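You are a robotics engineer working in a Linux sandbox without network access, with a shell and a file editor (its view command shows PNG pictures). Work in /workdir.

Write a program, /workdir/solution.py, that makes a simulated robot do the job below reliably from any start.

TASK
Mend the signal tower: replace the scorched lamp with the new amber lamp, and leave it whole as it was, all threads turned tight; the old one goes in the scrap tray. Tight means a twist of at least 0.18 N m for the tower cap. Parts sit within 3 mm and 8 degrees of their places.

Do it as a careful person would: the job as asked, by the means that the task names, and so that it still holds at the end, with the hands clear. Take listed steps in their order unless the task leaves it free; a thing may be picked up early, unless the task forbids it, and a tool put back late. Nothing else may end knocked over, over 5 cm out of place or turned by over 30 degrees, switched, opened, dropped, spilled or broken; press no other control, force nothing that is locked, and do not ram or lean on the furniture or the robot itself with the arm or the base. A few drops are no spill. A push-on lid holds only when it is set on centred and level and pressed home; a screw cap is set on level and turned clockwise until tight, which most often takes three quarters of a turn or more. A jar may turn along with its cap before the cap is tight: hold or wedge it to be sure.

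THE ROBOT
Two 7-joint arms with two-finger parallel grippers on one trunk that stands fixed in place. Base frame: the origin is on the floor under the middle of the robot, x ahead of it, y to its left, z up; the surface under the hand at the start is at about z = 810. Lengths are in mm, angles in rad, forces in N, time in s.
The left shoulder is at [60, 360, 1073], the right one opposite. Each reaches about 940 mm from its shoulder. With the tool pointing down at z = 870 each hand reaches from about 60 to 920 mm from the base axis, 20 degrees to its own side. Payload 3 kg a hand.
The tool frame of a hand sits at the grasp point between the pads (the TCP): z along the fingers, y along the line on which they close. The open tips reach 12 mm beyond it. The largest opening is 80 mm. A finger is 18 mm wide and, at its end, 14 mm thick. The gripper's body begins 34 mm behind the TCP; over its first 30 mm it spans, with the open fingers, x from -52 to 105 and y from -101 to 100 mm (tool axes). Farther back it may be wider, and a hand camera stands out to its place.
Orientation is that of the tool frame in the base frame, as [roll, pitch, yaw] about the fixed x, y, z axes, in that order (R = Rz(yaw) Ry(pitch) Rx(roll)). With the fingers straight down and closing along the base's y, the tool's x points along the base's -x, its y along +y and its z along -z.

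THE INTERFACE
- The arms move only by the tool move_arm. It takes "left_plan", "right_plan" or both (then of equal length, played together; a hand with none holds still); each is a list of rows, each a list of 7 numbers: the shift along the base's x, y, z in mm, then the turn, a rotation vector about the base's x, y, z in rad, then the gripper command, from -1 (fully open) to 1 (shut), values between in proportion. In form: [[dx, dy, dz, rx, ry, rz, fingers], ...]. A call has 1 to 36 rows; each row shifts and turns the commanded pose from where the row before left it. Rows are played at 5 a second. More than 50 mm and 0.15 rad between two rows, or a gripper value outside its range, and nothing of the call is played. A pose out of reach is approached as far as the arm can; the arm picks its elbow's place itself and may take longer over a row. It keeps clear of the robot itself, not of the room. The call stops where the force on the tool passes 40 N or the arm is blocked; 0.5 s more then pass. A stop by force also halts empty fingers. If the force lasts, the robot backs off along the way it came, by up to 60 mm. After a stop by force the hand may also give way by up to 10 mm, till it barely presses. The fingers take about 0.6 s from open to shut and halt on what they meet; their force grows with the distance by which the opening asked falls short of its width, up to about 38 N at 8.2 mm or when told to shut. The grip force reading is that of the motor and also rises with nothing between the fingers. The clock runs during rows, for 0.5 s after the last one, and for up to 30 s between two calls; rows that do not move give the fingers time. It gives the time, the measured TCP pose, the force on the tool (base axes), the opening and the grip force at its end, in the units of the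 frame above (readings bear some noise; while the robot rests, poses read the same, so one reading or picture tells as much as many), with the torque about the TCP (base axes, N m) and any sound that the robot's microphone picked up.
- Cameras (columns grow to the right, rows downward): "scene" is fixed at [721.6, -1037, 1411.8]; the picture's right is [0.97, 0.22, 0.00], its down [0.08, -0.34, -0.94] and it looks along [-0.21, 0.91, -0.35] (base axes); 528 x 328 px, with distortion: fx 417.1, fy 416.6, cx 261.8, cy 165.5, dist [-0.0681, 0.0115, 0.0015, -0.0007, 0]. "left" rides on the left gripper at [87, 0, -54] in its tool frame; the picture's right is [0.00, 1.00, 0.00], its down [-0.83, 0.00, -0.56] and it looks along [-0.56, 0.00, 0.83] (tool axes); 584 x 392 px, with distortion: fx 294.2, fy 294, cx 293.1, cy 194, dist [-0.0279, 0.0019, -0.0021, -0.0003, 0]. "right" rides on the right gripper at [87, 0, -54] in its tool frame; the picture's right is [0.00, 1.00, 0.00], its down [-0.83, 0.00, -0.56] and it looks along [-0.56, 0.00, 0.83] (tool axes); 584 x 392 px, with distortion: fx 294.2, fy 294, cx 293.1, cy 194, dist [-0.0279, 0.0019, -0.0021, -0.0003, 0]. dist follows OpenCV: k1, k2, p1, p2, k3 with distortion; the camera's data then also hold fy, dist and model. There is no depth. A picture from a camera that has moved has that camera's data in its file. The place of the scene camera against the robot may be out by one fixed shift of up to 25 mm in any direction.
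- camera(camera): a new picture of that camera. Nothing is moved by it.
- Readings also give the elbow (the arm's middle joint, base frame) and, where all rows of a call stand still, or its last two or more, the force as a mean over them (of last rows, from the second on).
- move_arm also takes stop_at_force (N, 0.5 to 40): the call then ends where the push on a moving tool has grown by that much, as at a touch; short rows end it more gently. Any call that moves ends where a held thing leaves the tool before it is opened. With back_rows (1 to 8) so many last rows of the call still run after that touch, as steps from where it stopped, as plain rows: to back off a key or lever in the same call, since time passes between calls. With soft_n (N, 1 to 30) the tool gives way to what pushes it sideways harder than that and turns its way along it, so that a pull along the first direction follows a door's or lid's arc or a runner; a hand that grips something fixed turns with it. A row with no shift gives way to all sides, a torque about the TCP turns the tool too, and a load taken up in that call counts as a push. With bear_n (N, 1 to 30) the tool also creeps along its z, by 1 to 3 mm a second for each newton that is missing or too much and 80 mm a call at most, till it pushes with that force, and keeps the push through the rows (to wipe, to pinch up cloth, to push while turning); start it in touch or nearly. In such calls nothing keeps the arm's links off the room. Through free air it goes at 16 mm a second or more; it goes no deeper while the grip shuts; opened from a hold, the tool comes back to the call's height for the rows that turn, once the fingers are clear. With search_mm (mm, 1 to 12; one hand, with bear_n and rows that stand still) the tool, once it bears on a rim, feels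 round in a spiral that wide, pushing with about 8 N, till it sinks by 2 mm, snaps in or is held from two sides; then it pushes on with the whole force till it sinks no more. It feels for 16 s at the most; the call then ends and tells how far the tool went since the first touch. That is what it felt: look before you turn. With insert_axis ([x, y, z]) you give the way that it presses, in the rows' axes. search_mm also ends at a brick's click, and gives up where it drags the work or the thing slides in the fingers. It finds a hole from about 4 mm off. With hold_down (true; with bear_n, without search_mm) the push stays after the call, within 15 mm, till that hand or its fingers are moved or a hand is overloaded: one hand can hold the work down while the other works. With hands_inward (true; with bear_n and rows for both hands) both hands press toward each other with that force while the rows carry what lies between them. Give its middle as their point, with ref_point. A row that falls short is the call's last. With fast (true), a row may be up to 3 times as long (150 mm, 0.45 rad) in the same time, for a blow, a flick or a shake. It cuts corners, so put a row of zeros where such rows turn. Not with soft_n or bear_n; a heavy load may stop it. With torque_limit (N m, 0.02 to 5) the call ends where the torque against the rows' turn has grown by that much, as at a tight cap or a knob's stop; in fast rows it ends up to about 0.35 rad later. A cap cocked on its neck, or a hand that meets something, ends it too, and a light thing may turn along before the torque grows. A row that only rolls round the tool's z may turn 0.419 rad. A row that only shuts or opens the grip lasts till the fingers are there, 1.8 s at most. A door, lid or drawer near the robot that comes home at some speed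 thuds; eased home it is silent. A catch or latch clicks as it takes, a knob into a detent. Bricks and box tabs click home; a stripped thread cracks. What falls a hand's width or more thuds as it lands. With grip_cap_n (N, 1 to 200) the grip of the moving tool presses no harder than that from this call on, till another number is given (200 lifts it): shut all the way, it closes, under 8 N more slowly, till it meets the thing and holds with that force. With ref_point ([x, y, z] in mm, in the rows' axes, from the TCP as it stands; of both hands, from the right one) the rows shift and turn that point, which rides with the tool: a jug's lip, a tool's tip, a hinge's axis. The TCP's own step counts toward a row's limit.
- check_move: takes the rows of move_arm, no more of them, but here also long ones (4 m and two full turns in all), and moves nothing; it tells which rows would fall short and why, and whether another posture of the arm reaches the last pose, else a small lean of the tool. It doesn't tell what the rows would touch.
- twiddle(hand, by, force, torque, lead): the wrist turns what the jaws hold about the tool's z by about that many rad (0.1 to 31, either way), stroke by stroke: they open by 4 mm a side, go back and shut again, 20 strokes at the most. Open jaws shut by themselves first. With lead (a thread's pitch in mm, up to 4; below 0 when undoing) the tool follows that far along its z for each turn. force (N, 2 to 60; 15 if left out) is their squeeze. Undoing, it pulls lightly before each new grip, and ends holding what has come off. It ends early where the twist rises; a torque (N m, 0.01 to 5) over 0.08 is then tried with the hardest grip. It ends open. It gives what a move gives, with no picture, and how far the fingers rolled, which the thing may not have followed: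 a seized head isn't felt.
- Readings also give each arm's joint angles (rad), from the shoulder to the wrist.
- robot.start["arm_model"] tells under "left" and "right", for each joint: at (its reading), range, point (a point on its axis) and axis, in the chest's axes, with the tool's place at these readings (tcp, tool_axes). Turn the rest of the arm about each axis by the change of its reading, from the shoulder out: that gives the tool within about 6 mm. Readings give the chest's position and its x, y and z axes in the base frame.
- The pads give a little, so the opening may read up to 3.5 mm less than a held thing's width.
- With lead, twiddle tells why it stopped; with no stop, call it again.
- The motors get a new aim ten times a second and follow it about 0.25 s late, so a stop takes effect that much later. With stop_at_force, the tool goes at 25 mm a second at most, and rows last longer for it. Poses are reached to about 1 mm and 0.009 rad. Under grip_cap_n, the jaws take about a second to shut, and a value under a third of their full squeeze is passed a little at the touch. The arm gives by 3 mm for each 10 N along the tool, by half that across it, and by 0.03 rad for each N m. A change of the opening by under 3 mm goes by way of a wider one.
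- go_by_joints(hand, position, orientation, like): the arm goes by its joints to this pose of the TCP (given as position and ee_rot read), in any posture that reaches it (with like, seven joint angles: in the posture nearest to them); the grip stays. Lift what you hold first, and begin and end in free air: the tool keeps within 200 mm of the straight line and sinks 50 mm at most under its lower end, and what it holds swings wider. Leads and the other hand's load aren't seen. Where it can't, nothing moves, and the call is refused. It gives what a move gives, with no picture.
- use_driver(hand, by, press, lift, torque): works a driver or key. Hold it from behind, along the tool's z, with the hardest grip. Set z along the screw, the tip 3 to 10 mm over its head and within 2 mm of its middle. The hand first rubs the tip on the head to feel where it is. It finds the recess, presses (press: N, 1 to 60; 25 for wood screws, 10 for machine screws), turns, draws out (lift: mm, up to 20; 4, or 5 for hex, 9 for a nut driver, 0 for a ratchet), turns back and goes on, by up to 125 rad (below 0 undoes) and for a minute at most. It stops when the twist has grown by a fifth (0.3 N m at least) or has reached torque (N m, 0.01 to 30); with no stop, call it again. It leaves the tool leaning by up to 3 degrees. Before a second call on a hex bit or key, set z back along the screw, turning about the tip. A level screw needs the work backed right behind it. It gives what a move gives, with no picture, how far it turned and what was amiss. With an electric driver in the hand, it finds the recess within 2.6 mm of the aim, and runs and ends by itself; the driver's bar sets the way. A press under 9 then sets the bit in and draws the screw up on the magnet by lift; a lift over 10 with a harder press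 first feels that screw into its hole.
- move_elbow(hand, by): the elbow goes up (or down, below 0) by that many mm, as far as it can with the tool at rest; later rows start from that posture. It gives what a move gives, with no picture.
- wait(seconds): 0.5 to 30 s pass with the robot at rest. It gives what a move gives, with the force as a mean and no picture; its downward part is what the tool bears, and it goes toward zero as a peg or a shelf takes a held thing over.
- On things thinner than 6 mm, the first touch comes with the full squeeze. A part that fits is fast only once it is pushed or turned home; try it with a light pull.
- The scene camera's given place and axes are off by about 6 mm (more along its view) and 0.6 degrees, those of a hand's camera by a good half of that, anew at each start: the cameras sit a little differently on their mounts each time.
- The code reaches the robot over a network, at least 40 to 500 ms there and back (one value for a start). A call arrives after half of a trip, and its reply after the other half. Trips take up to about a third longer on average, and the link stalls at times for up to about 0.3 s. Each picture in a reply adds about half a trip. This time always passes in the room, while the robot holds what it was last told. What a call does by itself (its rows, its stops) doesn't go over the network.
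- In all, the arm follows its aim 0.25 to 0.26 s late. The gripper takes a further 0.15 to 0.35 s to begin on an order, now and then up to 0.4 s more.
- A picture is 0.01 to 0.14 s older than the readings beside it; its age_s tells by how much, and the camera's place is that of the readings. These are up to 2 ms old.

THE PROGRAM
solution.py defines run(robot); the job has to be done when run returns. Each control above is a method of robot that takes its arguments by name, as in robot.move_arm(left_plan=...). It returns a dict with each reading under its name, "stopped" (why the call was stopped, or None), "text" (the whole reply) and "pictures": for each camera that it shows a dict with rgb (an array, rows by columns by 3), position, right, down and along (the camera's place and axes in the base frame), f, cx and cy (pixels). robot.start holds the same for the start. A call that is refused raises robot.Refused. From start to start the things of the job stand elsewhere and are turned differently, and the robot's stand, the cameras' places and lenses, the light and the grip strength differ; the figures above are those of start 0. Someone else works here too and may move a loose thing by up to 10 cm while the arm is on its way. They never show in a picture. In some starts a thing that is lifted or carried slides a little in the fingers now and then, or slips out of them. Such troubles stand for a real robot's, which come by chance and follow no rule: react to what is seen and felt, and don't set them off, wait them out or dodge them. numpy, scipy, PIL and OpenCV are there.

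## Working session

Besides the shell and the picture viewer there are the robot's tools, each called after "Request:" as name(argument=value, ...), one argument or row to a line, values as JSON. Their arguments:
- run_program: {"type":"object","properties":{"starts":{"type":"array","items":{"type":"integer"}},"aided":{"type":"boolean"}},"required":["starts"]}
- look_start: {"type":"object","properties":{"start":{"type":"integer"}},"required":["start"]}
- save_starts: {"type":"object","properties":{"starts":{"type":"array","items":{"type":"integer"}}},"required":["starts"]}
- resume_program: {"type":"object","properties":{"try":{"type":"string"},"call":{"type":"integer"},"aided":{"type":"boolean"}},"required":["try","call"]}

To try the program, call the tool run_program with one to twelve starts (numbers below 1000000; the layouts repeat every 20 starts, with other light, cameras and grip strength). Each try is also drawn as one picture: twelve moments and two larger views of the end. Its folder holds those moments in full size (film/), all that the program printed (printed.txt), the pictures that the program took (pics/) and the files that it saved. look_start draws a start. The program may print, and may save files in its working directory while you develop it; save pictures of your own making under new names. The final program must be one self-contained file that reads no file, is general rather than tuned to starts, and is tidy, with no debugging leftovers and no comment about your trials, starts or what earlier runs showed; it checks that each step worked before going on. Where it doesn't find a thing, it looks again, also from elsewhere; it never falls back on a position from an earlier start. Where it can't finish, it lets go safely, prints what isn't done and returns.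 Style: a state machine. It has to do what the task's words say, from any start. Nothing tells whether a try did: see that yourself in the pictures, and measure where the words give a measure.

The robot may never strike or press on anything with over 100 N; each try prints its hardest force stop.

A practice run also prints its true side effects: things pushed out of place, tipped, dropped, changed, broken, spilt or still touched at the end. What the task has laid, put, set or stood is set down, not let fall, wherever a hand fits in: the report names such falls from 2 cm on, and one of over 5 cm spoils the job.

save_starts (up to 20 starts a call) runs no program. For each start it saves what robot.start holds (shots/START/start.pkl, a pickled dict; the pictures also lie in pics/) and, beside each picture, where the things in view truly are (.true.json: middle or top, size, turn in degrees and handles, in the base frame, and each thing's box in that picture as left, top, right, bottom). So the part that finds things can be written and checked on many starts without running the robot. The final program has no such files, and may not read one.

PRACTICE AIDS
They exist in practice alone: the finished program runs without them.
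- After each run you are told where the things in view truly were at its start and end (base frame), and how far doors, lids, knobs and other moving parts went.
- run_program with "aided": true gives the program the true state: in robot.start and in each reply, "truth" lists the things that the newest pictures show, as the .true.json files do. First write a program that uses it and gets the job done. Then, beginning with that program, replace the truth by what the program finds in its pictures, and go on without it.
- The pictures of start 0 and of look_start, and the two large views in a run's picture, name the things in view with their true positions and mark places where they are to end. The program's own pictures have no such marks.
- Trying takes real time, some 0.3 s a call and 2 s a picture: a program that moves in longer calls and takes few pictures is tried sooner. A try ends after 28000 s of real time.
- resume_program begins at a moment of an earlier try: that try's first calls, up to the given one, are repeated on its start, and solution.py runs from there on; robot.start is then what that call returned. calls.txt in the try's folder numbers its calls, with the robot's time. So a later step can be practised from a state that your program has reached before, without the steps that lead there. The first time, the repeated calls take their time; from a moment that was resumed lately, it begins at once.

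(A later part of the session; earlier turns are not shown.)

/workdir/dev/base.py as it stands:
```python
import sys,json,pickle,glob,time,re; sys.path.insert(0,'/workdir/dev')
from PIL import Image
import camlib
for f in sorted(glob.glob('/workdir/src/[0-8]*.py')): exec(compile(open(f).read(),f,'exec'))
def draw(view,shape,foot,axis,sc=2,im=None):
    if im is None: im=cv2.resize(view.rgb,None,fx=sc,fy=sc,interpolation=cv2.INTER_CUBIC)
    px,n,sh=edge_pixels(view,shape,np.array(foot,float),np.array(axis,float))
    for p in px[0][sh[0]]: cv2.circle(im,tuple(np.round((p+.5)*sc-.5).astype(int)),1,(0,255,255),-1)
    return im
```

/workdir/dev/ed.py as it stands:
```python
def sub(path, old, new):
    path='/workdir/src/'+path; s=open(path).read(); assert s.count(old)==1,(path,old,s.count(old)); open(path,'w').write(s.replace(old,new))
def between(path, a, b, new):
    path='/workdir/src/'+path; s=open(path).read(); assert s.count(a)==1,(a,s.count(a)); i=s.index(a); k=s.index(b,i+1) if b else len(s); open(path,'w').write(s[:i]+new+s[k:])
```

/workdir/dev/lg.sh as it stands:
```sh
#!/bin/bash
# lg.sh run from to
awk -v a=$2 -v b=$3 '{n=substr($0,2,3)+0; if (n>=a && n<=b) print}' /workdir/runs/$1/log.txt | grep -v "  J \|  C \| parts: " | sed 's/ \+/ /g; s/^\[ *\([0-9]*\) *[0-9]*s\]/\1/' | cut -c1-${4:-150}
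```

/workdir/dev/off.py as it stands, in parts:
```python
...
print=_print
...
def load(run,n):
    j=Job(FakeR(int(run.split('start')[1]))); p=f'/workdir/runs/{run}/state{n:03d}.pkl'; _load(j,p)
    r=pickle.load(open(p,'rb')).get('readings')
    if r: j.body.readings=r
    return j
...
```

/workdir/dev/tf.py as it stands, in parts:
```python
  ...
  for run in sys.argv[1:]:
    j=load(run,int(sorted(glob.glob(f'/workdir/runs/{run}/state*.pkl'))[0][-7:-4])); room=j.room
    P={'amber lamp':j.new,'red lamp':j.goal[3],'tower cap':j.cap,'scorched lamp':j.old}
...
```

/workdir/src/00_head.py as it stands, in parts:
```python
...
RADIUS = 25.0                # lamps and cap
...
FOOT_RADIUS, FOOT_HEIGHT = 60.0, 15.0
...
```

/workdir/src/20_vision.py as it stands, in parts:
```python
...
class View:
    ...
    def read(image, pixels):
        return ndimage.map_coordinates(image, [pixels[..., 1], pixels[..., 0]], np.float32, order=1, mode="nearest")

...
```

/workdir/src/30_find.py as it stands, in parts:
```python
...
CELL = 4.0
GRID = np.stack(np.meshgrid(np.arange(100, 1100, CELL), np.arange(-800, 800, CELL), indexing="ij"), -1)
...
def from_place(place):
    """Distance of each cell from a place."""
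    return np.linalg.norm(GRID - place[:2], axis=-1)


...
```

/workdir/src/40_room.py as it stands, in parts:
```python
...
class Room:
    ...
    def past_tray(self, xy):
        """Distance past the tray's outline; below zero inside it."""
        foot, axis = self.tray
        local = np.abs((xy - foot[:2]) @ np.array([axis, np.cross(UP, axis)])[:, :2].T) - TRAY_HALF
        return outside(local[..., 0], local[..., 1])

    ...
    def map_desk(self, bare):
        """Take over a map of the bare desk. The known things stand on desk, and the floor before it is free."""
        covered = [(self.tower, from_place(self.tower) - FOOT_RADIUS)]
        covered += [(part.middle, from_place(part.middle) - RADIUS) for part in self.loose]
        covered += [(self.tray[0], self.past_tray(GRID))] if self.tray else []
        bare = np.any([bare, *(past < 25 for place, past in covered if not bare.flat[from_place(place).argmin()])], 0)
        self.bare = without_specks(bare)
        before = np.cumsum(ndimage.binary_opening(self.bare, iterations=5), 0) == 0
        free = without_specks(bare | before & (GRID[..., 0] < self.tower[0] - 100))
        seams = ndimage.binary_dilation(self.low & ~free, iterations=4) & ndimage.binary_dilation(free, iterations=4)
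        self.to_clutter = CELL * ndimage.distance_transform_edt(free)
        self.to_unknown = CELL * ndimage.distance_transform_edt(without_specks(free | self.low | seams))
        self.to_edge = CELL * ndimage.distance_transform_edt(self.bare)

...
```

Request:
run_program(
  starts=[35,50,51,52,54,55,56,58,59,60,62,63],
  aided=true,
)

```text
start 35: the program ran to its end; ended at 678 s after 275 calls; force stops 0; side effects: none; picture: runs/027_start35/film.png
truly, at the start (base frame, mm): blue lamp middle [530.0, 30.0, 916.0], turned -90.0 degrees; green lamp middle [530.0, 30.0, 954.0], turned -90.0 degrees; amber lamp middle [479.0, 111.0, 831.0], turned 22.0 degrees; red lamp middle [530.0, 30.0, 1030.0], turned -90.0 degrees; tower cap middle [530.0, 30.0, 1059.0], turned -90.0 degrees; scorched lamp middle [530.0, 30.0, 992.0], turned -90.0 degrees; scrap tray top [550.0, -200.0, 814.0], turned -93.0 degrees; near mouse wheel middle [750.0, 164.0, 1142.0], turned to 0.0 degrees (shut 0.0, open 360.0); near mouse middle [768.0, 187.0, 1137.0], turned -128.0 degrees; near computer button middle [708.0, 158.0, 1048.0], slid to -0.0 (shut 0.0, open 2.0); stabiliser button middle [739.0, 296.0, 879.0], slid to -0.0 (shut 0.0, open 2.0)
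truly, at the end (base frame, mm): blue lamp middle [530.0, 30.0, 916.0], turned -90.0 degrees; green lamp middle [530.0, 30.0, 954.0], turned -90.0 degrees; amber lamp middle [530.0, 30.0, 992.0], turned 22.0 degrees; red lamp middle [530.0, 30.0, 1030.0], turned -140.0 degrees; tower cap middle [530.0, 30.0, 1059.0], turned 100.0 degrees; scorched lamp middle [560.0, -202.0, 835.0], turned -60.0 degrees; scrap tray top [550.0, -200.0, 814.0], turned -93.0 degrees
truly, parts that move: near mouse wheel turns from 0 (shut) to 360 (open) degrees: 0 at the start, 0 to 0 on the way, 0 at the end; near computer button slides from 0 (shut) to 2 (open) mm: -0 at the start, -0 to -0 on the way, -0 at the end; stabiliser button slides from 0 (shut) to 2 (open) mm: -0 at the start, -0 to -0 on the way, -0 at the end; near monitor turns from 0 (shut) to 15 (open) degrees: -0 at the start, -0 to -0 on the way, -0 at the end
[275] The tower is mended.
[275] END mended True troubles 0 t real 1312

start 50: the program ran to its end; ended at 682 s after 288 calls; force stops 0; side effects: none; picture: runs/027_start50/film.png
truly, at the start (base frame, mm): blue lamp middle [630.0, -70.0, 916.0], turned -90.0 degrees; green lamp middle [630.0, -70.0, 954.0], turned -90.0 degrees; amber lamp middle [569.0, 139.0, 831.0], turned -132.0 degrees; red lamp middle [630.0, -70.0, 1030.0], turned -90.0 degrees; tower cap middle [630.0, -70.0, 1059.0], turned -90.0 degrees; scorched lamp middle [630.0, -70.0, 992.0], turned -90.0 degrees; scrap tray top [650.0, -300.0, 814.0], turned -93.0 degrees; near mouse wheel middle [850.0, 64.0, 1142.0], turned to 0.0 degrees (shut 0.0, open 360.0); near computer button middle [808.0, 58.0, 1048.0], slid to -0.0 (shut 0.0, open 2.0);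 near mouse middle [868.0, 87.0, 1137.0], turned -128.0 degrees
truly, at the end (base frame, mm): blue lamp middle [630.0, -71.0, 916.0], turned -89.0 degrees; green lamp middle [630.0, -71.0, 954.0], turned -89.0 degrees; amber lamp middle [630.0, -71.0, 992.0], turned -170.0 degrees; red lamp middle [630.0, -70.0, 1030.0], turned -86.0 degrees; tower cap middle [630.0, -71.0, 1059.0], turned 84.0 degrees; scorched lamp middle [650.0, -304.0, 835.0], turned -46.0 degrees; scrap tray top [650.0, -300.0, 814.0], turned -93.0 degrees
truly, parts that move: near mouse wheel turns from 0 (shut) to 360 (open) degrees: 0 at the start, 0 to 0 on the way, 0 at the end; near computer button slides from 0 (shut) to 2 (open) mm: -0 at the start, -0 to -0 on the way, -0 at the end; stabiliser button slides from 0 (shut) to 2 (open) mm: -0 at the start, -0 to -0 on the way, -0 at the end
[288] The tower is mended.
[288] END mended True troubles 0 t real 1333

start 51: the program ran to its end; ended at 707 s after 274 calls; force stops 0; side effects: none; picture: runs/027_start51/film.png
truly, at the start (base frame, mm): blue lamp middle [630.0, -20.0, 916.0], turned -90.0 degrees; green lamp middle [630.0, -20.0, 954.0], turned -90.0 degrees; amber lamp middle [611.0, 80.0, 831.0], turned -126.0 degrees; red lamp middle [630.0, -20.0, 1030.0], turned -90.0 degrees; tower cap middle [630.0, -20.0, 1059.0], turned -90.0 degrees; scorched lamp middle [630.0, -20.0, 992.0], turned -90.0 degrees; scrap tray top [650.0, -250.0, 814.0], turned -93.0 degrees; near computer button middle [808.0, 108.0, 1048.0], slid to -0.0 (shut 0.0, open 2.0); near mouse middle [868.0, 137.0, 1137.0], turned -128.0 degrees
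truly, at the end (base frame, mm): blue lamp middle [631.0, -20.0, 916.0], turned -91.0 degrees; green lamp middle [631.0, -20.0, 954.0], turned -91.0 degrees; amber lamp middle [631.0, -20.0, 992.0], turned -148.0 degrees; red lamp middle [631.0, -20.0, 1030.0], turned -111.0 degrees; tower cap middle [631.0, -20.0, 1059.0], turned 82.0 degrees; scorched lamp middle [641.0, -249.0, 835.0], turned 10.0 degrees; scrap tray top [650.0, -250.0, 814.0], turned -93.0 degrees
truly, parts that move: near computer button slides from 0 (shut) to 2 (open) mm: -0 at the start, -0 to -0 on the way, -0 at the end; stabiliser button slides from 0 (shut) to 2 (open) mm: -0 at the start, -0 to -0 on the way, -0 at the end; near monitor button slides from 0 (shut) to 2 (open) mm: -0 at the start, -0 to -0 on the way, -0 at the end; near monitor turns from 0 (shut) to 15 (open) degrees: -0 at the start, -0 to -0 on the way, -0 at the end
[274] The tower is mended.
[274] END mended True troubles 0 t real 1356

start 52: the program ran to its end; ended at 786 s after 340 calls; force stops 0; side effects: none; picture: runs/027_start52/film.png
truly, at the start (base frame, mm): blue lamp middle [680.0, 30.0, 916.0], turned -90.0 degrees; green lamp middle [680.0, 30.0, 954.0], turned -90.0 degrees; amber lamp middle [746.0, -41.0, 831.0], turned -139.0 degrees; red lamp middle [680.0, 30.0, 1030.0], turned -90.0 degrees; tower cap middle [680.0, 30.0, 1059.0], turned -90.0 degrees; scorched lamp middle [680.0, 30.0, 992.0], turned -90.0 degrees; scrap tray top [700.0, -200.0, 814.0], turned -93.0 degrees
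truly, at the end (base frame, mm): blue lamp middle [679.0, 31.0, 916.0], turned -91.0 degrees; green lamp middle [678.0, 31.0, 954.0], turned -91.0 degrees; amber lamp middle [678.0, 31.0, 992.0], turned -134.0 degrees; red lamp middle [679.0, 31.0, 1030.0], turned -84.0 degrees; tower cap middle [679.0, 31.0, 1059.0], turned -178.0 degrees; scorched lamp middle [690.0, -202.0, 835.0], turned 19.0 degrees; scrap tray top [700.0, -200.0, 814.0], turned -93.0 degrees
truly, parts that move: near computer button slides from 0 (shut) to 2 (open) mm: -0 at the start, -0 to -0 on the way, -0 at the end; stabiliser button slides from 0 (shut) to 2 (open) mm: -0 at the start, -0 to -0 on the way, -0 at the end; near monitor turns from 0 (shut) to 15 (open) degrees: -0 at the start, -0 to -0 on the way, -0 at the end
[205] THREAD: the right arm was stopped on its way: stopped (right hand): the held thing left the tool; the commanded pose is now the measured one
[340] The tower is mended.
[340] END mended True troubles 1 t real 1438

start 54: the program ran to its end; ended at 689 s after 270 calls; force stops 0; side effects: none; picture: runs/027_start54/film.png
truly, at the start (base frame, mm): blue lamp middle [580.0, 130.0, 916.0], turned -90.0 degrees; green lamp middle [580.0, 130.0, 954.0], turned -90.0 degrees; amber lamp middle [530.0, 46.0, 831.0], turned 17.0 degrees; red lamp middle [580.0, 130.0, 1030.0], turned -90.0 degrees; tower cap middle [580.0, 130.0, 1059.0], turned -90.0 degrees; scorched lamp middle [580.0, 130.0, 992.0], turned -90.0 degrees; scrap tray top [600.0, -100.0, 814.0], turned -93.0 degrees; near mouse wheel middle [800.0, 264.0, 1142.0], turned to 0.0 degrees (shut 0.0, open 360.0); near computer button middle [758.0, 258.0, 1048.0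], slid to -0.0 (shut 0.0, open 2.0); near mouse middle [818.0, 287.0, 1137.0], turned -128.0 degrees
truly, at the end (base frame, mm): blue lamp middle [578.0, 132.0, 916.0], turned -92.0 degrees; green lamp middle [578.0, 131.0, 954.0], turned -92.0 degrees; amber lamp middle [578.0, 131.0, 992.0], turned 46.0 degrees; red lamp middle [578.0, 132.0, 1030.0], turned -123.0 degrees; tower cap middle [578.0, 132.0, 1059.0], turned 130.0 degrees; scorched lamp middle [591.0, -99.0, 835.0], turned 168.0 degrees; scrap tray top [600.0, -100.0, 814.0], turned -93.0 degrees
truly, parts that move: near mouse wheel turns from 0 (shut) to 360 (open) degrees: 0 at the start, 0 to 0 on the way, 0 at the end; near computer button slides from 0 (shut) to 2 (open) mm: -0 at the start, -0 to -0 on the way, -0 at the end; stabiliser button slides from 0 (shut) to 2 (open) mm: -0 at the start, -0 to -0 on the way, -0 at the end; near monitor turns from 0 (shut) to 15 (open) degrees: -0 at the start, -0 to -0 on the way, -0 at the end; near monitor button slides from 0 (shut) to 2 (open) mm: -0 at the start, -0 to -0 on the way, -0 at the end
[270] The tower is mended.
[270] END mended True troubles 0 t real 1350

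start 55: the program ran to its end; ended at 680 s after 278 calls; force stops 0; side effects: none; picture: runs/027_start55/film.png
truly, at the start (base frame, mm): blue lamp middle [530.0, 30.0, 916.0], turned -90.0 degrees; green lamp middle [530.0, 30.0, 954.0], turned -90.0 degrees; amber lamp middle [479.0, 111.0, 831.0], turned 22.0 degrees; red lamp middle [530.0, 30.0, 1030.0], turned -90.0 degrees; tower cap middle [530.0, 30.0, 1059.0], turned -90.0 degrees; scorched lamp middle [530.0, 30.0, 992.0], turned -90.0 degrees; scrap tray top [550.0, -200.0, 814.0], turned -93.0 degrees; near mouse wheel middle [750.0, 164.0, 1142.0], turned to 0.0 degrees (shut 0.0, open 360.0); near computer button middle [708.0, 158.0, 1048.0], slid to -0.0 (shut 0.0, open 2.0); near mouse middle [768.0, 187.0, 1137.0], turned -128.0 degrees; scrap tray middle [550.0, -200.0, 825.0], turned -93.0 degrees
truly, at the end (base frame, mm): blue lamp middle [529.0, 30.0, 916.0], turned -90.0 degrees; green lamp middle [529.0, 30.0, 954.0], turned -90.0 degrees; amber lamp middle [529.0, 30.0, 992.0], turned 22.0 degrees; red lamp middle [529.0, 31.0, 1030.0], turned -130.0 degrees; tower cap middle [529.0, 30.0, 1059.0], turned 102.0 degrees; scorched lamp middle [559.0, -203.0, 835.0], turned -60.0 degrees; scrap tray top [550.0, -200.0, 814.0], turned -93.0 degrees
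truly, parts that move: near mouse wheel turns from 0 (shut) to 360 (open) degrees: 0 at the start, 0 to 0 on the way, 0 at the end; near computer button slides from 0 (shut) to 2 (open) mm: -0 at the start, -0 to -0 on the way, -0 at the end; stabiliser button slides from 0 (shut) to 2 (open) mm: -0 at the start, -0 to -0 on the way, -0 at the end; near monitor turns from 0 (shut) to 15 (open) degrees: -0 at the start, -0 to -0 on the way, -0 at the end
[278] The tower is mended.
[278] END mended True troubles 0 t real 1377

start 56: the program ran to its end; ended at 724 s after 278 calls; force stops 0; side effects: none; picture: runs/027_start56/film.png
truly, at the start (base frame, mm): blue lamp middle [680.0, 80.0, 916.0], turned -90.0 degrees; green lamp middle [680.0, 80.0, 954.0], turned -90.0 degrees; amber lamp middle [633.0, 211.0, 831.0], turned 100.0 degrees; red lamp middle [680.0, 80.0, 1030.0], turned -90.0 degrees; tower cap middle [680.0, 80.0, 1059.0], turned -90.0 degrees; scorched lamp middle [680.0, 80.0, 992.0], turned -90.0 degrees; scrap tray top [700.0, -150.0, 814.0], turned -93.0 degrees; near mouse wheel middle [900.0, 214.0, 1142.0], turned to 0.0 degrees (shut 0.0, open 360.0); near computer button middle [858.0, 208.0, 1048.0], slid to -0.0 (shut 0.0, open 2.0); near mouse middle [918.0, 237.0, 1137.0], turned -128.0 degrees
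truly, at the end (base frame, mm): blue lamp middle [677.0, 82.0, 916.0], turned -93.0 degrees; green lamp middle [677.0, 82.0, 954.0], turned -93.0 degrees; amber lamp middle [678.0, 82.0, 992.0], turned 110.0 degrees; red lamp middle [677.0, 82.0, 1030.0], turned -113.0 degrees; tower cap middle [677.0, 82.0, 1059.0], turned 77.0 degrees; scorched lamp middle [691.0, -150.0, 835.0], turned 17.0 degrees; scrap tray top [700.0, -150.0, 814.0], turned -93.0 degrees
truly, parts that move: near mouse wheel turns from 0 (shut) to 360 (open) degrees: 0 at the start, 0 to 0 on the way, 0 at the end; near computer button slides from 0 (shut) to 2 (open) mm: -0 at the start, -0 to -0 on the way, -0 at the end; stabiliser button slides from 0 (shut) to 2 (open) mm: -0 at the start, -0 to -0 on the way, -0 at the end; near monitor turns from 0 (shut) to 15 (open) degrees: -0 at the start, -0 to -0 on the way, -0 at the end
[278] The tower is mended.
[278] END mended True troubles 0 t real 1375

start 58: the program ran to its end; ended at 730 s after 285 calls; force stops 0; side effects: none; picture: runs/027_start58/film.png
truly, at the start (base frame, mm): blue lamp middle [630.0, -20.0, 916.0], turned -90.0 degrees; green lamp middle [630.0, -20.0, 954.0], turned -90.0 degrees; amber lamp middle [523.0, 92.0, 831.0], turned -129.0 degrees; red lamp middle [630.0, -20.0, 1030.0], turned -90.0 degrees; tower cap middle [630.0, -20.0, 1059.0], turned -90.0 degrees; scorched lamp middle [630.0, -20.0, 992.0], turned -90.0 degrees; scrap tray top [650.0, -250.0, 814.0], turned -93.0 degrees; near mouse wheel middle [850.0, 114.0, 1142.0], turned to 0.0 degrees (shut 0.0, open 360.0); near computer button middle [808.0, 108.0, 1048.0], slid to -0.0 (shut 0.0, open 2.0);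 near mouse middle [868.0, 137.0, 1137.0], turned -128.0 degrees; stabiliser button middle [839.0, 246.0, 879.0], slid to -0.0 (shut 0.0, open 2.0)
truly, at the end (base frame, mm): blue lamp middle [629.0, -20.0, 916.0], turned -89.0 degrees; green lamp middle [629.0, -20.0, 954.0], turned -89.0 degrees; amber lamp middle [629.0, -20.0, 992.0], turned -128.0 degrees; red lamp middle [629.0, -20.0, 1030.0], turned -54.0 degrees; tower cap middle [629.0, -20.0, 1059.0], turned 96.0 degrees; scorched lamp middle [651.0, -252.0, 835.0], turned -29.0 degrees; scrap tray top [650.0, -250.0, 814.0], turned -93.0 degrees
truly, parts that move: near mouse wheel turns from 0 (shut) to 360 (open) degrees: 0 at the start, 0 to 0 on the way, 0 at the end; near computer button slides from 0 (shut) to 2 (open) mm: -0 at the start, -0 to -0 on the way, -0 at the end; stabiliser button slides from 0 (shut) to 2 (open) mm: -0 at the start, -0 to -0 on the way, -0 at the end; near monitor button slides from 0 (shut) to 2 (open) mm: -0 at the start, -0 to -0 on the way, -0 at the end; near monitor turns from 0 (shut) to 15 (open) degrees: -0 at the start, -0 to -0 on the way, -0 at the end
[103] TAKE: the red lamp didn't come up with the hand
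[285] The tower is mended.
[285] END mended True troubles 1 t real 1341

start 59: the program ran to its end; ended at 257 s after 82 calls; force stops 0; side effects: none; picture: runs/027_start59/film.png
truly, at the start (base frame, mm): blue lamp middle [680.0, -70.0, 916.0], turned -90.0 degrees; green lamp middle [680.0, -70.0, 954.0], turned -90.0 degrees; amber lamp middle [709.0, 50.0, 831.0], turned 38.0 degrees; red lamp middle [680.0, -70.0, 1030.0], turned -90.0 degrees; tower cap middle [680.0, -70.0, 1059.0], turned -90.0 degrees; scorched lamp middle [680.0, -70.0, 992.0], turned -90.0 degrees; scrap tray top [700.0, -300.0, 814.0], turned -93.0 degrees; near mouse wheel middle [900.0, 64.0, 1142.0], turned to 0.0 degrees (shut 0.0, open 360.0); near computer button middle [858.0, 58.0, 1048.0], slid to -0.0 (shut 0.0, open 2.0); near mouse middle [918.0, 87.0, 1137.0], turned -128.0 degrees
truly, at the end (base frame, mm): blue lamp middle [680.0, -70.0, 916.0], turned -90.0 degrees; green lamp middle [680.0, -70.0, 954.0], turned -90.0 degrees; amber lamp middle [709.0, 50.0, 831.0], turned 38.0 degrees; red lamp middle [680.0, -70.0, 1030.0], turned -90.0 degrees; tower cap middle [680.0, -70.0, 1059.0], turned -90.0 degrees; scorched lamp middle [680.0, -70.0, 992.0], turned -90.0 degrees; scrap tray top [700.0, -300.0, 814.0], turned -93.0 degrees
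truly, parts that move: near mouse wheel turns from 0 (shut) to 360 (open) degrees: 0 at the start, 0 to 0 on the way, 0 at the end; near computer button slides from 0 (shut) to 2 (open) mm: -0 at the start, -0 to -0 on the way, -0 at the end; stabiliser button slides from 0 (shut) to 2 (open) mm: -0 at the start, -0 to -0 on the way, -0 at the end
[31] UNSCREW: no clear places for one hand at the cap and the other at the housing
[34] UNSCREW: no clear places for one hand at the cap and the other at the housing
[37] UNSCREW: no clear places for one hand at the cap and the other at the housing
[40] UNSCREW: no clear places for one hand at the cap and the other at the housing
[43] UNSCREW: no clear places for one hand at the cap and the other at the housing
[46] UNSCREW: no clear places for one hand at the cap and the other at the housing
[52] UNSCREW: no clear places for one hand at the cap and the other at the housing
[58] UNSCREW: no clear places for one hand at the cap and the other at the housing
[61] UNSCREW: no clear places for one hand at the cap and the other at the housing
[64] UNSCREW: no clear places for one hand at the cap and the other at the housing
[67] UNSCREW: no clear places for one hand at the cap and the other at the housing
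[70] UNSCREW: no clear places for one hand at the cap and the other at the housing
[73] UNSCREW: no clear places for one hand at the cap and the other at the housing
[79] UNSCREW: no clear places for one hand at the cap and the other at the housing
[82] Not done: the new lamp is not in its place; the scorched lamp is not in the tray; the cap has not been tightened; the work has not passed its last check
[82] END mended False troubles 14 t real 519

start 60: the program ran to its end; ended at 728 s after 292 calls; force stops 0; side effects: none; picture: runs/027_start60/film.png
truly, at the start (base frame, mm): blue lamp middle [580.0, 80.0, 916.0], turned -90.0 degrees; green lamp middle [580.0, 80.0, 954.0], turned -90.0 degrees; amber lamp middle [638.0, 248.0, 831.0], turned -41.0 degrees; red lamp middle [580.0, 80.0, 1030.0], turned -90.0 degrees; tower cap middle [580.0, 80.0, 1059.0], turned -90.0 degrees; scorched lamp middle [580.0, 80.0, 992.0], turned -90.0 degrees; scrap tray top [600.0, -150.0, 814.0], turned -93.0 degrees; near mouse wheel middle [800.0, 214.0, 1142.0], turned to 0.0 degrees (shut 0.0, open 360.0); near mouse middle [818.0, 237.0, 1137.0], turned -128.0 degrees; near computer button middle [758.0, 208.0, 1048.0], slid to -0.0 (shut 0.0, open 2.0); scrap tray middle [600.0, -150.0, 825.0], turned -93.0 degrees
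truly, at the end (base frame, mm): blue lamp middle [579.0, 80.0, 916.0], turned -91.0 degrees; green lamp middle [579.0, 80.0, 954.0], turned -91.0 degrees; amber lamp middle [579.0, 80.0, 992.0], turned -71.0 degrees; red lamp middle [579.0, 80.0, 1030.0], turned -83.0 degrees; tower cap middle [579.0, 80.0, 1059.0], turned 82.0 degrees; scorched lamp middle [589.0, -149.0, 835.0], turned -175.0 degrees; scrap tray top [600.0, -150.0, 814.0], turned -93.0 degrees
truly, parts that move: near mouse wheel turns from 0 (shut) to 360 (open) degrees: 0 at the start, 0 to 0 on the way, 0 at the end; near computer button slides from 0 (shut) to 2 (open) mm: -0 at the start, -0 to -0 on the way, -0 at the end; stabiliser button slides from 0 (shut) to 2 (open) mm: -0 at the start, -0 to -0 on the way, -0 at the end; near monitor turns from 0 (shut) to 15 (open) degrees: -0 at the start, -0 to -0 on the way, -0 at the end
[178] THREAD: the left arm was stopped on its way: stopped (left hand): the held thing left the tool; the commanded pose is now the measured one
[292] The tower is mended.
[292] END mended True troubles 1 t real 1338

start 62: the program ran to its end; ended at 625 s after 274 calls; force stops 0; side effects: none; picture: runs/027_start62/film.png
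truly, at the start (base frame, mm): blue lamp middle [730.0, 30.0, 916.0], turned -90.0 degrees; green lamp middle [730.0, 30.0, 954.0], turned -90.0 degrees; amber lamp middle [599.0, 160.0, 831.0], turned 78.0 degrees; red lamp middle [730.0, 30.0, 1030.0], turned -90.0 degrees; tower cap middle [730.0, 30.0, 1059.0], turned -90.0 degrees; scorched lamp middle [730.0, 30.0, 992.0], turned -90.0 degrees; scrap tray top [750.0, -200.0, 814.0], turned -93.0 degrees
truly, at the end (base frame, mm): blue lamp middle [729.0, 30.0, 916.0], turned -92.0 degrees; green lamp middle [729.0, 30.0, 954.0], turned -93.0 degrees; amber lamp middle [729.0, 30.0, 992.0], turned 115.0 degrees; red lamp middle [729.0, 30.0, 1030.0], turned 47.0 degrees; tower cap middle [729.0, 30.0, 1059.0], turned 38.0 degrees; scorched lamp middle [740.0, -203.0, 835.0], turned -151.0 degrees; scrap tray top [750.0, -200.0, 814.0], turned -93.0 degrees
truly, parts that move: near computer button slides from 0 (shut) to 2 (open) mm: -0 at the start, -0 to -0 on the way, -0 at the end; stabiliser button slides from 0 (shut) to 2 (open) mm: -0 at the start, -0 to -0 on the way, -0 at the end
[274] The tower is mended.
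[274] END mended True troubles 0 t real 1233

start 63: the program ran to its end; ended at 632 s after 269 calls; force stops 0; side effects: none; picture: runs/027_start63/film.png
truly, at the start (base frame, mm): blue lamp middle [630.0, 130.0, 916.0], turned -90.0 degrees; green lamp middle [630.0, 130.0, 954.0], turned -90.0 degrees; amber lamp middle [539.0, 103.0, 831.0], turned -102.0 degrees; red lamp middle [630.0, 130.0, 1030.0], turned -90.0 degrees; tower cap middle [630.0, 130.0, 1059.0], turned -90.0 degrees; scorched lamp middle [630.0, 130.0, 992.0], turned -90.0 degrees; scrap tray top [650.0, -100.0, 814.0], turned -93.0 degrees; near mouse wheel middle [850.0, 264.0, 1142.0], turned to 0.0 degrees (shut 0.0, open 360.0); near computer button middle [808.0, 258.0, 1048.0], slid to -0.0 (shut 0.0, open 2.0); near mouse middle [868.0, 287.0, 1137.0], turned -128.0 degrees
truly, at the end (base frame, mm): blue lamp middle [628.0, 131.0, 916.0], turned -93.0 degrees; green lamp middle [628.0, 131.0, 954.0], turned -93.0 degrees; amber lamp middle [628.0, 131.0, 992.0], turned -43.0 degrees; red lamp middle [628.0, 131.0, 1030.0], turned -135.0 degrees; tower cap middle [628.0, 131.0, 1059.0], turned 99.0 degrees; scorched lamp middle [640.0, -101.0, 835.0], turned 26.0 degrees; scrap tray top [650.0, -100.0, 814.0], turned -93.0 degrees
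truly, parts that move: near mouse wheel turns from 0 (shut) to 360 (open) degrees: 0 at the start, 0 to 0 on the way, 0 at the end; near computer button slides from 0 (shut) to 2 (open) mm: -0 at the start, -0 to -0 on the way, -0 at the end; stabiliser button slides from 0 (shut) to 2 (open) mm: -0 at the start, -0 to -0 on the way, -0 at the end
[269] The tower is mended.
[269] END mended True troubles 0 t real 1249
```

```bash
cd /workdir; ls runs/027_start59 | head -50; dev/lg.sh 027_start59 0 40 200; cat dev/off.py; ls runs | grep -E "start(19|39|59)$"
```

```text
calls.txt
film
film.png
log.txt
map.png
pics
printed.txt
replies.pkl
solution.py
start.pkl
state031.pkl
state034.pkl
state037.pkl
state040.pkl
state043.pkl
state046.pkl
state052.pkl
state058.pkl
state061.pkl
state064.pkl
state067.pkl
state070.pkl
state073.pkl
state079.pkl
0 FIND 
2 SURVEY standing:0.86
2 go look from right h140 t0 cost 1.14
6 go look from right h-100 t0 cost 1.17
10 go look from right h0 t65 cost 1.02
15 go look from left h-100 t55 cost 2.36
21 go look from left h120 t0 cost 1.85
26 go look from left h0 t65 cost 0.97
31 tower [680.1 -70.4 895.3] [ 0.1 -0.4 0.8]
31 mounts {'left': [2.5, 2.5, -2.4, -1.9, -0.5, 2.7], 'right': [-4.3, 2.8, -8.7, -0.2, 0.9, -3.0]} ['blue lamp', 'green lamp', 'new lamp', 'red lamp', 'cap']
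31 UNSCREW 
31 !! UNSCREW: no clear places for one hand at the cap and the other at the housing
31 RECOVER 
31 go look from left h-20 t50 cost 0.97
34 tower [679.9 -70.5 895.3] [-0.1 -0.5 0.8] standing:0.81 standing:0.35
34 UNSCREW 
34 !! UNSCREW: no clear places for one hand at the cap and the other at the housing
34 RECOVER 
34 go look from left h20 t50 cost 0.99
37 tower [679.8 -70.7 895.3] [-0.2 -0.7 0.8] standing:0.78 standing:0.32
37 UNSCREW 
37 !! UNSCREW: no clear places for one hand at the cap and the other at the housing
37 RECOVER 
37 go look from left h20 t50 cost 0.92
40 tower [679.8 -70.6 895.3] [-0.2 -0.6 0.8] standing:0.79 standing:0.33
40 UNSCREW 
40 !! UNSCREW: no clear places for one hand at the cap and the other at the housing
40 RECOVER 
40 go look from left h20 t50 cost 0.92
exec(open('/workdir/dev/base.py').read())
exec(open('/workdir/src/90_dev.py').read())
print=_print
class FakeR:
    class Refused(Exception): pass
    def __init__(s,n): s.start=pickle.load(open(f'/workdir/shots/{n%20}/start.pkl','rb'))
def load(run,n):
    j=Job(FakeR(int(run.split('start')[1]))); p=f'/workdir/runs/{run}/state{n:03d}.pkl'; _load(j,p)
    r=pickle.load(open(p,'rb')).get('readings')
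    if r: j.body.readings=r
    return j
def pic(j,run,n,w=None):
    f=glob.glob(f'/workdir/runs/{run}/pics/{n:03d}_[lr]*.png')[0]; h='left' if 'left' in f else 'right'
    v=View(camlib.load(f),j.body.mounts[h])
    R=v.given_axes@np.array([[0,1,0],[-.8276,0,-.5613],[-.5613,0,.8276]]); p=v.given-R@[87,0,-54]
    b=hand_balls(w or 80); b=b[b[:,2]>-35]; v=v.behind(np.column_stack([b[:,:3]@R.T+p,b[:,3]+1.5])); v.tool=(p,R); return v
class Replay:
    class Refused(Exception): pass
    def __init__(s,run,upto=10**9):
        d=f'/workdir/runs/{run}'; s.start=pickle.load(open(d+'/start.pkl','rb')); s.q=[]; s.pics=sorted(f for f in glob.glob(d+'/pics/*.png') if '/000_' not in f)
        with open(d+'/replies.pkl','rb') as f:
            try:
                while len(s.q)<upto: s.q.append(pickle.load(f))
            except EOFError: pass
        k=0
        for n,a,r in s.q:
            for c in r['pictures']: r['pictures'][c]['file']=s.pics[k]; k+=1
    def __getattr__(s,name):
        def call(**k):
            if not s.q: raise EOFError
            if name=='camera' or name=='wait':
                while s.q and s.q[0][0]!=name: s.q.pop(0)
            n,a,r=s.q[0]
            if n!=name: return s.last
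            s.q.pop(0)
            for p in r['pictures'].values(): p['rgb']=np.array(Image.open(p['file']).convert('RGB'))
            if name!='camera': s.last=r
            return r
        return call
def replay(run,upto=10**9):
    j=Job(_Robot(Replay(run,upto)))
    try: j.run()
    except EOFError: pass
    return j
def replies(run):
    q=[None]
    with open(f'/workdir/runs/{run}/replies.pkl','rb') as f:
        try:
            while 1: q.append(pickle.load(f))
        except EOFError: pass
    return q
def tru(r,name):
    return next((t for t in r.get('truth') or [] if t['name']==name and 'centre' in t),None)
022_start39
027_start59
```

View /workdir/runs/027_start59/map.png

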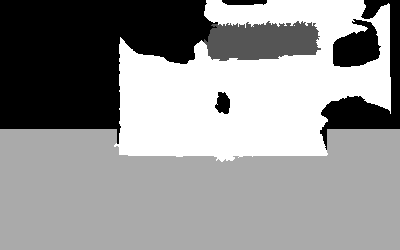

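```bash
cd /workdir; cat dev/base.py | head -20; cat > dev/t59.py <<'E'
exec(open('/workdir/dev/off.py').read())
j=load('027_start59',31); room=j.room
m=(~room.bare)&(from_place(room.tower)<140)
print('cells',m.sum(), 'dist range',from_place(room.tower)[m].min(),from_place(room.tower)[m].max(), 'bare at tower', room.bare.flat[from_place(room.tower).argmin()])
print(GRID[m].min(0),GRID[m].max(0))
ims=[np.array(Image.open(f).convert('RGB')) for f in sorted(glob.glob('/workdir/runs/027_start59/pics/*.png')) if 'scene' not in f][2:8]
Image.fromarray(np.vstack([np.hstack(ims[:3]),np.hstack(ims[3:])])).resize((1314,588)).save('/workdir/dev/o.png')
E
timeout 300 python3 dev/t59.py
```

```text
import sys,json,pickle,glob,time,re; sys.path.insert(0,'/workdir/dev')
from PIL import Image
import camlib
for f in sorted(glob.glob('/workdir/src/[0-8]*.py')): exec(compile(open(f).read(),f,'exec'))
def draw(view,shape,foot,axis,sc=2,im=None):
    if im is None: im=cv2.resize(view.rgb,None,fx=sc,fy=sc,interpolation=cv2.INTER_CUBIC)
    px,n,sh=edge_pixels(view,shape,np.array(foot,float),np.array(axis,float))
    for p in px[0][sh[0]]: cv2.circle(im,tuple(np.round((p+.5)*sc-.5).astype(int)),1,(0,255,255),-1)
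    return im
cells 243 dist range 2.37083827484172 56.36495692365243 bare at tower True
[ 644. -120.] [728. -64.]
```

View /workdir/dev/o.png

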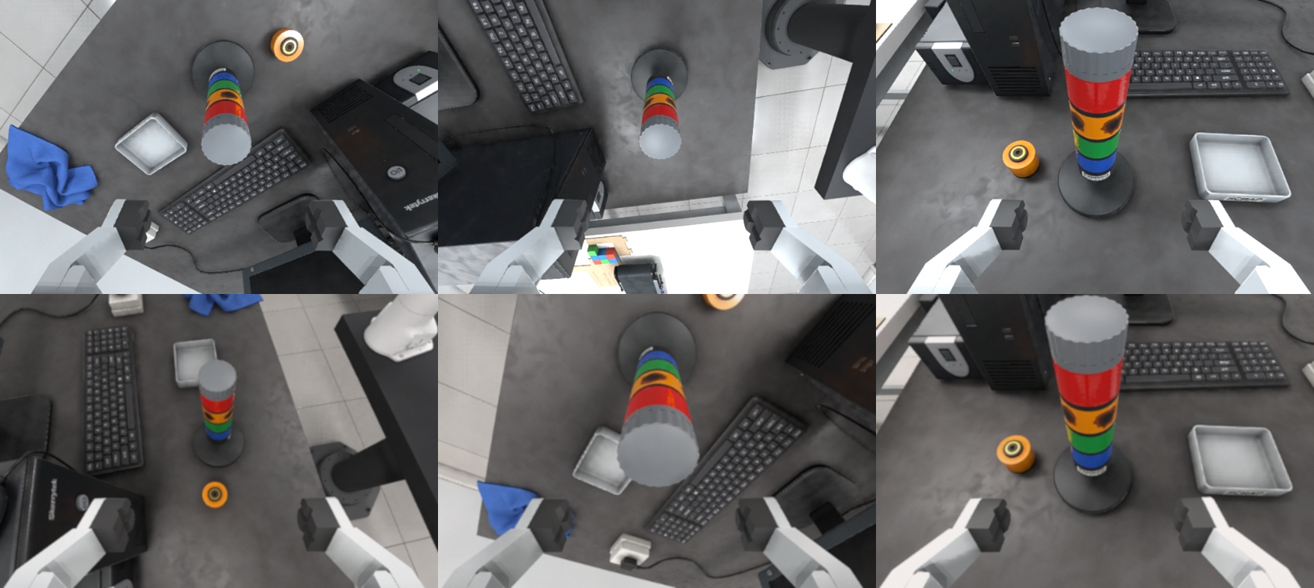

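```bash
cd /workdir; python3 - <<'E'
exec(open('/workdir/dev/ed.py').read())
sub('40_room.py', '''        covered = [(self.tower, from_place(self.tower) - FOOT_RADIUS)]
        covered += [(part.middle, from_place(part.middle) - RADIUS) for part in self.loose]
        covered += [(self.tray[0], self.past_tray(GRID))] if self.tray else []
        bare = np.any([bare, *(past < 25 for place, past in covered if not bare.flat[from_place(place).argmin()])], 0)
''', '''        covered = [from_place(self.tower) - FOOT_RADIUS, *(from_place(part.middle) - RADIUS for part in self.loose)]
        covered += [self.past_tray(GRID)] if self.tray else []
        bare = np.any([bare, *(past < 25 for past in covered if not bare[past < 0].all())], 0)
''')
E
cat > dev/tmap.py <<'E'
exec(open('/workdir/dev/off.py').read())
runs=sorted(glob.glob('/workdir/runs/02[267]_start*'))
tiles=[]
for d in runs:
    run=d.split('/')[-1]; n=int(sorted(glob.glob(d+'/state*.pkl'))[0][-7:-4])
    j=load(run,n); room=j.room
    room.map_desk(room.bare)
    lab,k=ndimage.label(~room.bare)
    inner=[(i,(lab==i).sum()) for i in range(1,k+1) if from_place(room.tower)[lab==i].min()<125]
    near=(room.to_unknown==0)&(from_place(room.tower)<130)
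    c=((room.tower[:2]-GRID[0,0])/CELL).astype(int)
    im=(room.bare*85+(room.to_unknown>0)*85+(room.to_clutter>0)*85).astype(np.uint8)
    im=np.pad(im,100)[c[0]+100-55:c[0]+100+55,c[1]+100-100:c[1]+100+80][::-1,::-1].copy()
    cv2.putText(im,run[:3]+'_'+run[9:],(2,106),0,0.35,0)
    tiles.append(np.pad(im,1,constant_values=128))
    print(run,'unknown near',near.sum(),inner,flush=True)
while len(tiles)%6: tiles.append(0*tiles[0])
Image.fromarray(np.vstack([np.hstack(tiles[i:i+6]) for i in range(0,len(tiles),6)])).save('/workdir/dev/o.png')
E
timeout 550 python3 -u dev/tmap.py | awk '{printf "%s %s; ", $1,$4}'
```

```text
022_start30 0; 022_start31 172; 022_start32 0; 022_start33 0; 022_start34 0; 022_start35 164; 022_start36 0; 022_start37 0; 022_start38 0; 022_start39 0; 022_start40 0; 022_start49 0; 026_start31 0; 026_start35 0; 026_start41 0; 026_start42 0; 026_start43 0; 026_start44 0; 026_start45 0; 026_start46 0; 026_start47 0; 026_start48 0; 026_start53 0; 026_start57 0; 027_start35 0; 027_start50 0; 027_start51 0; 027_start52 0; 027_start54 0; 027_start55 0; 027_start56 0; 027_start58 0; 027_start59 0; 027_start60 0; 027_start62 0; 027_start63 0; 
```

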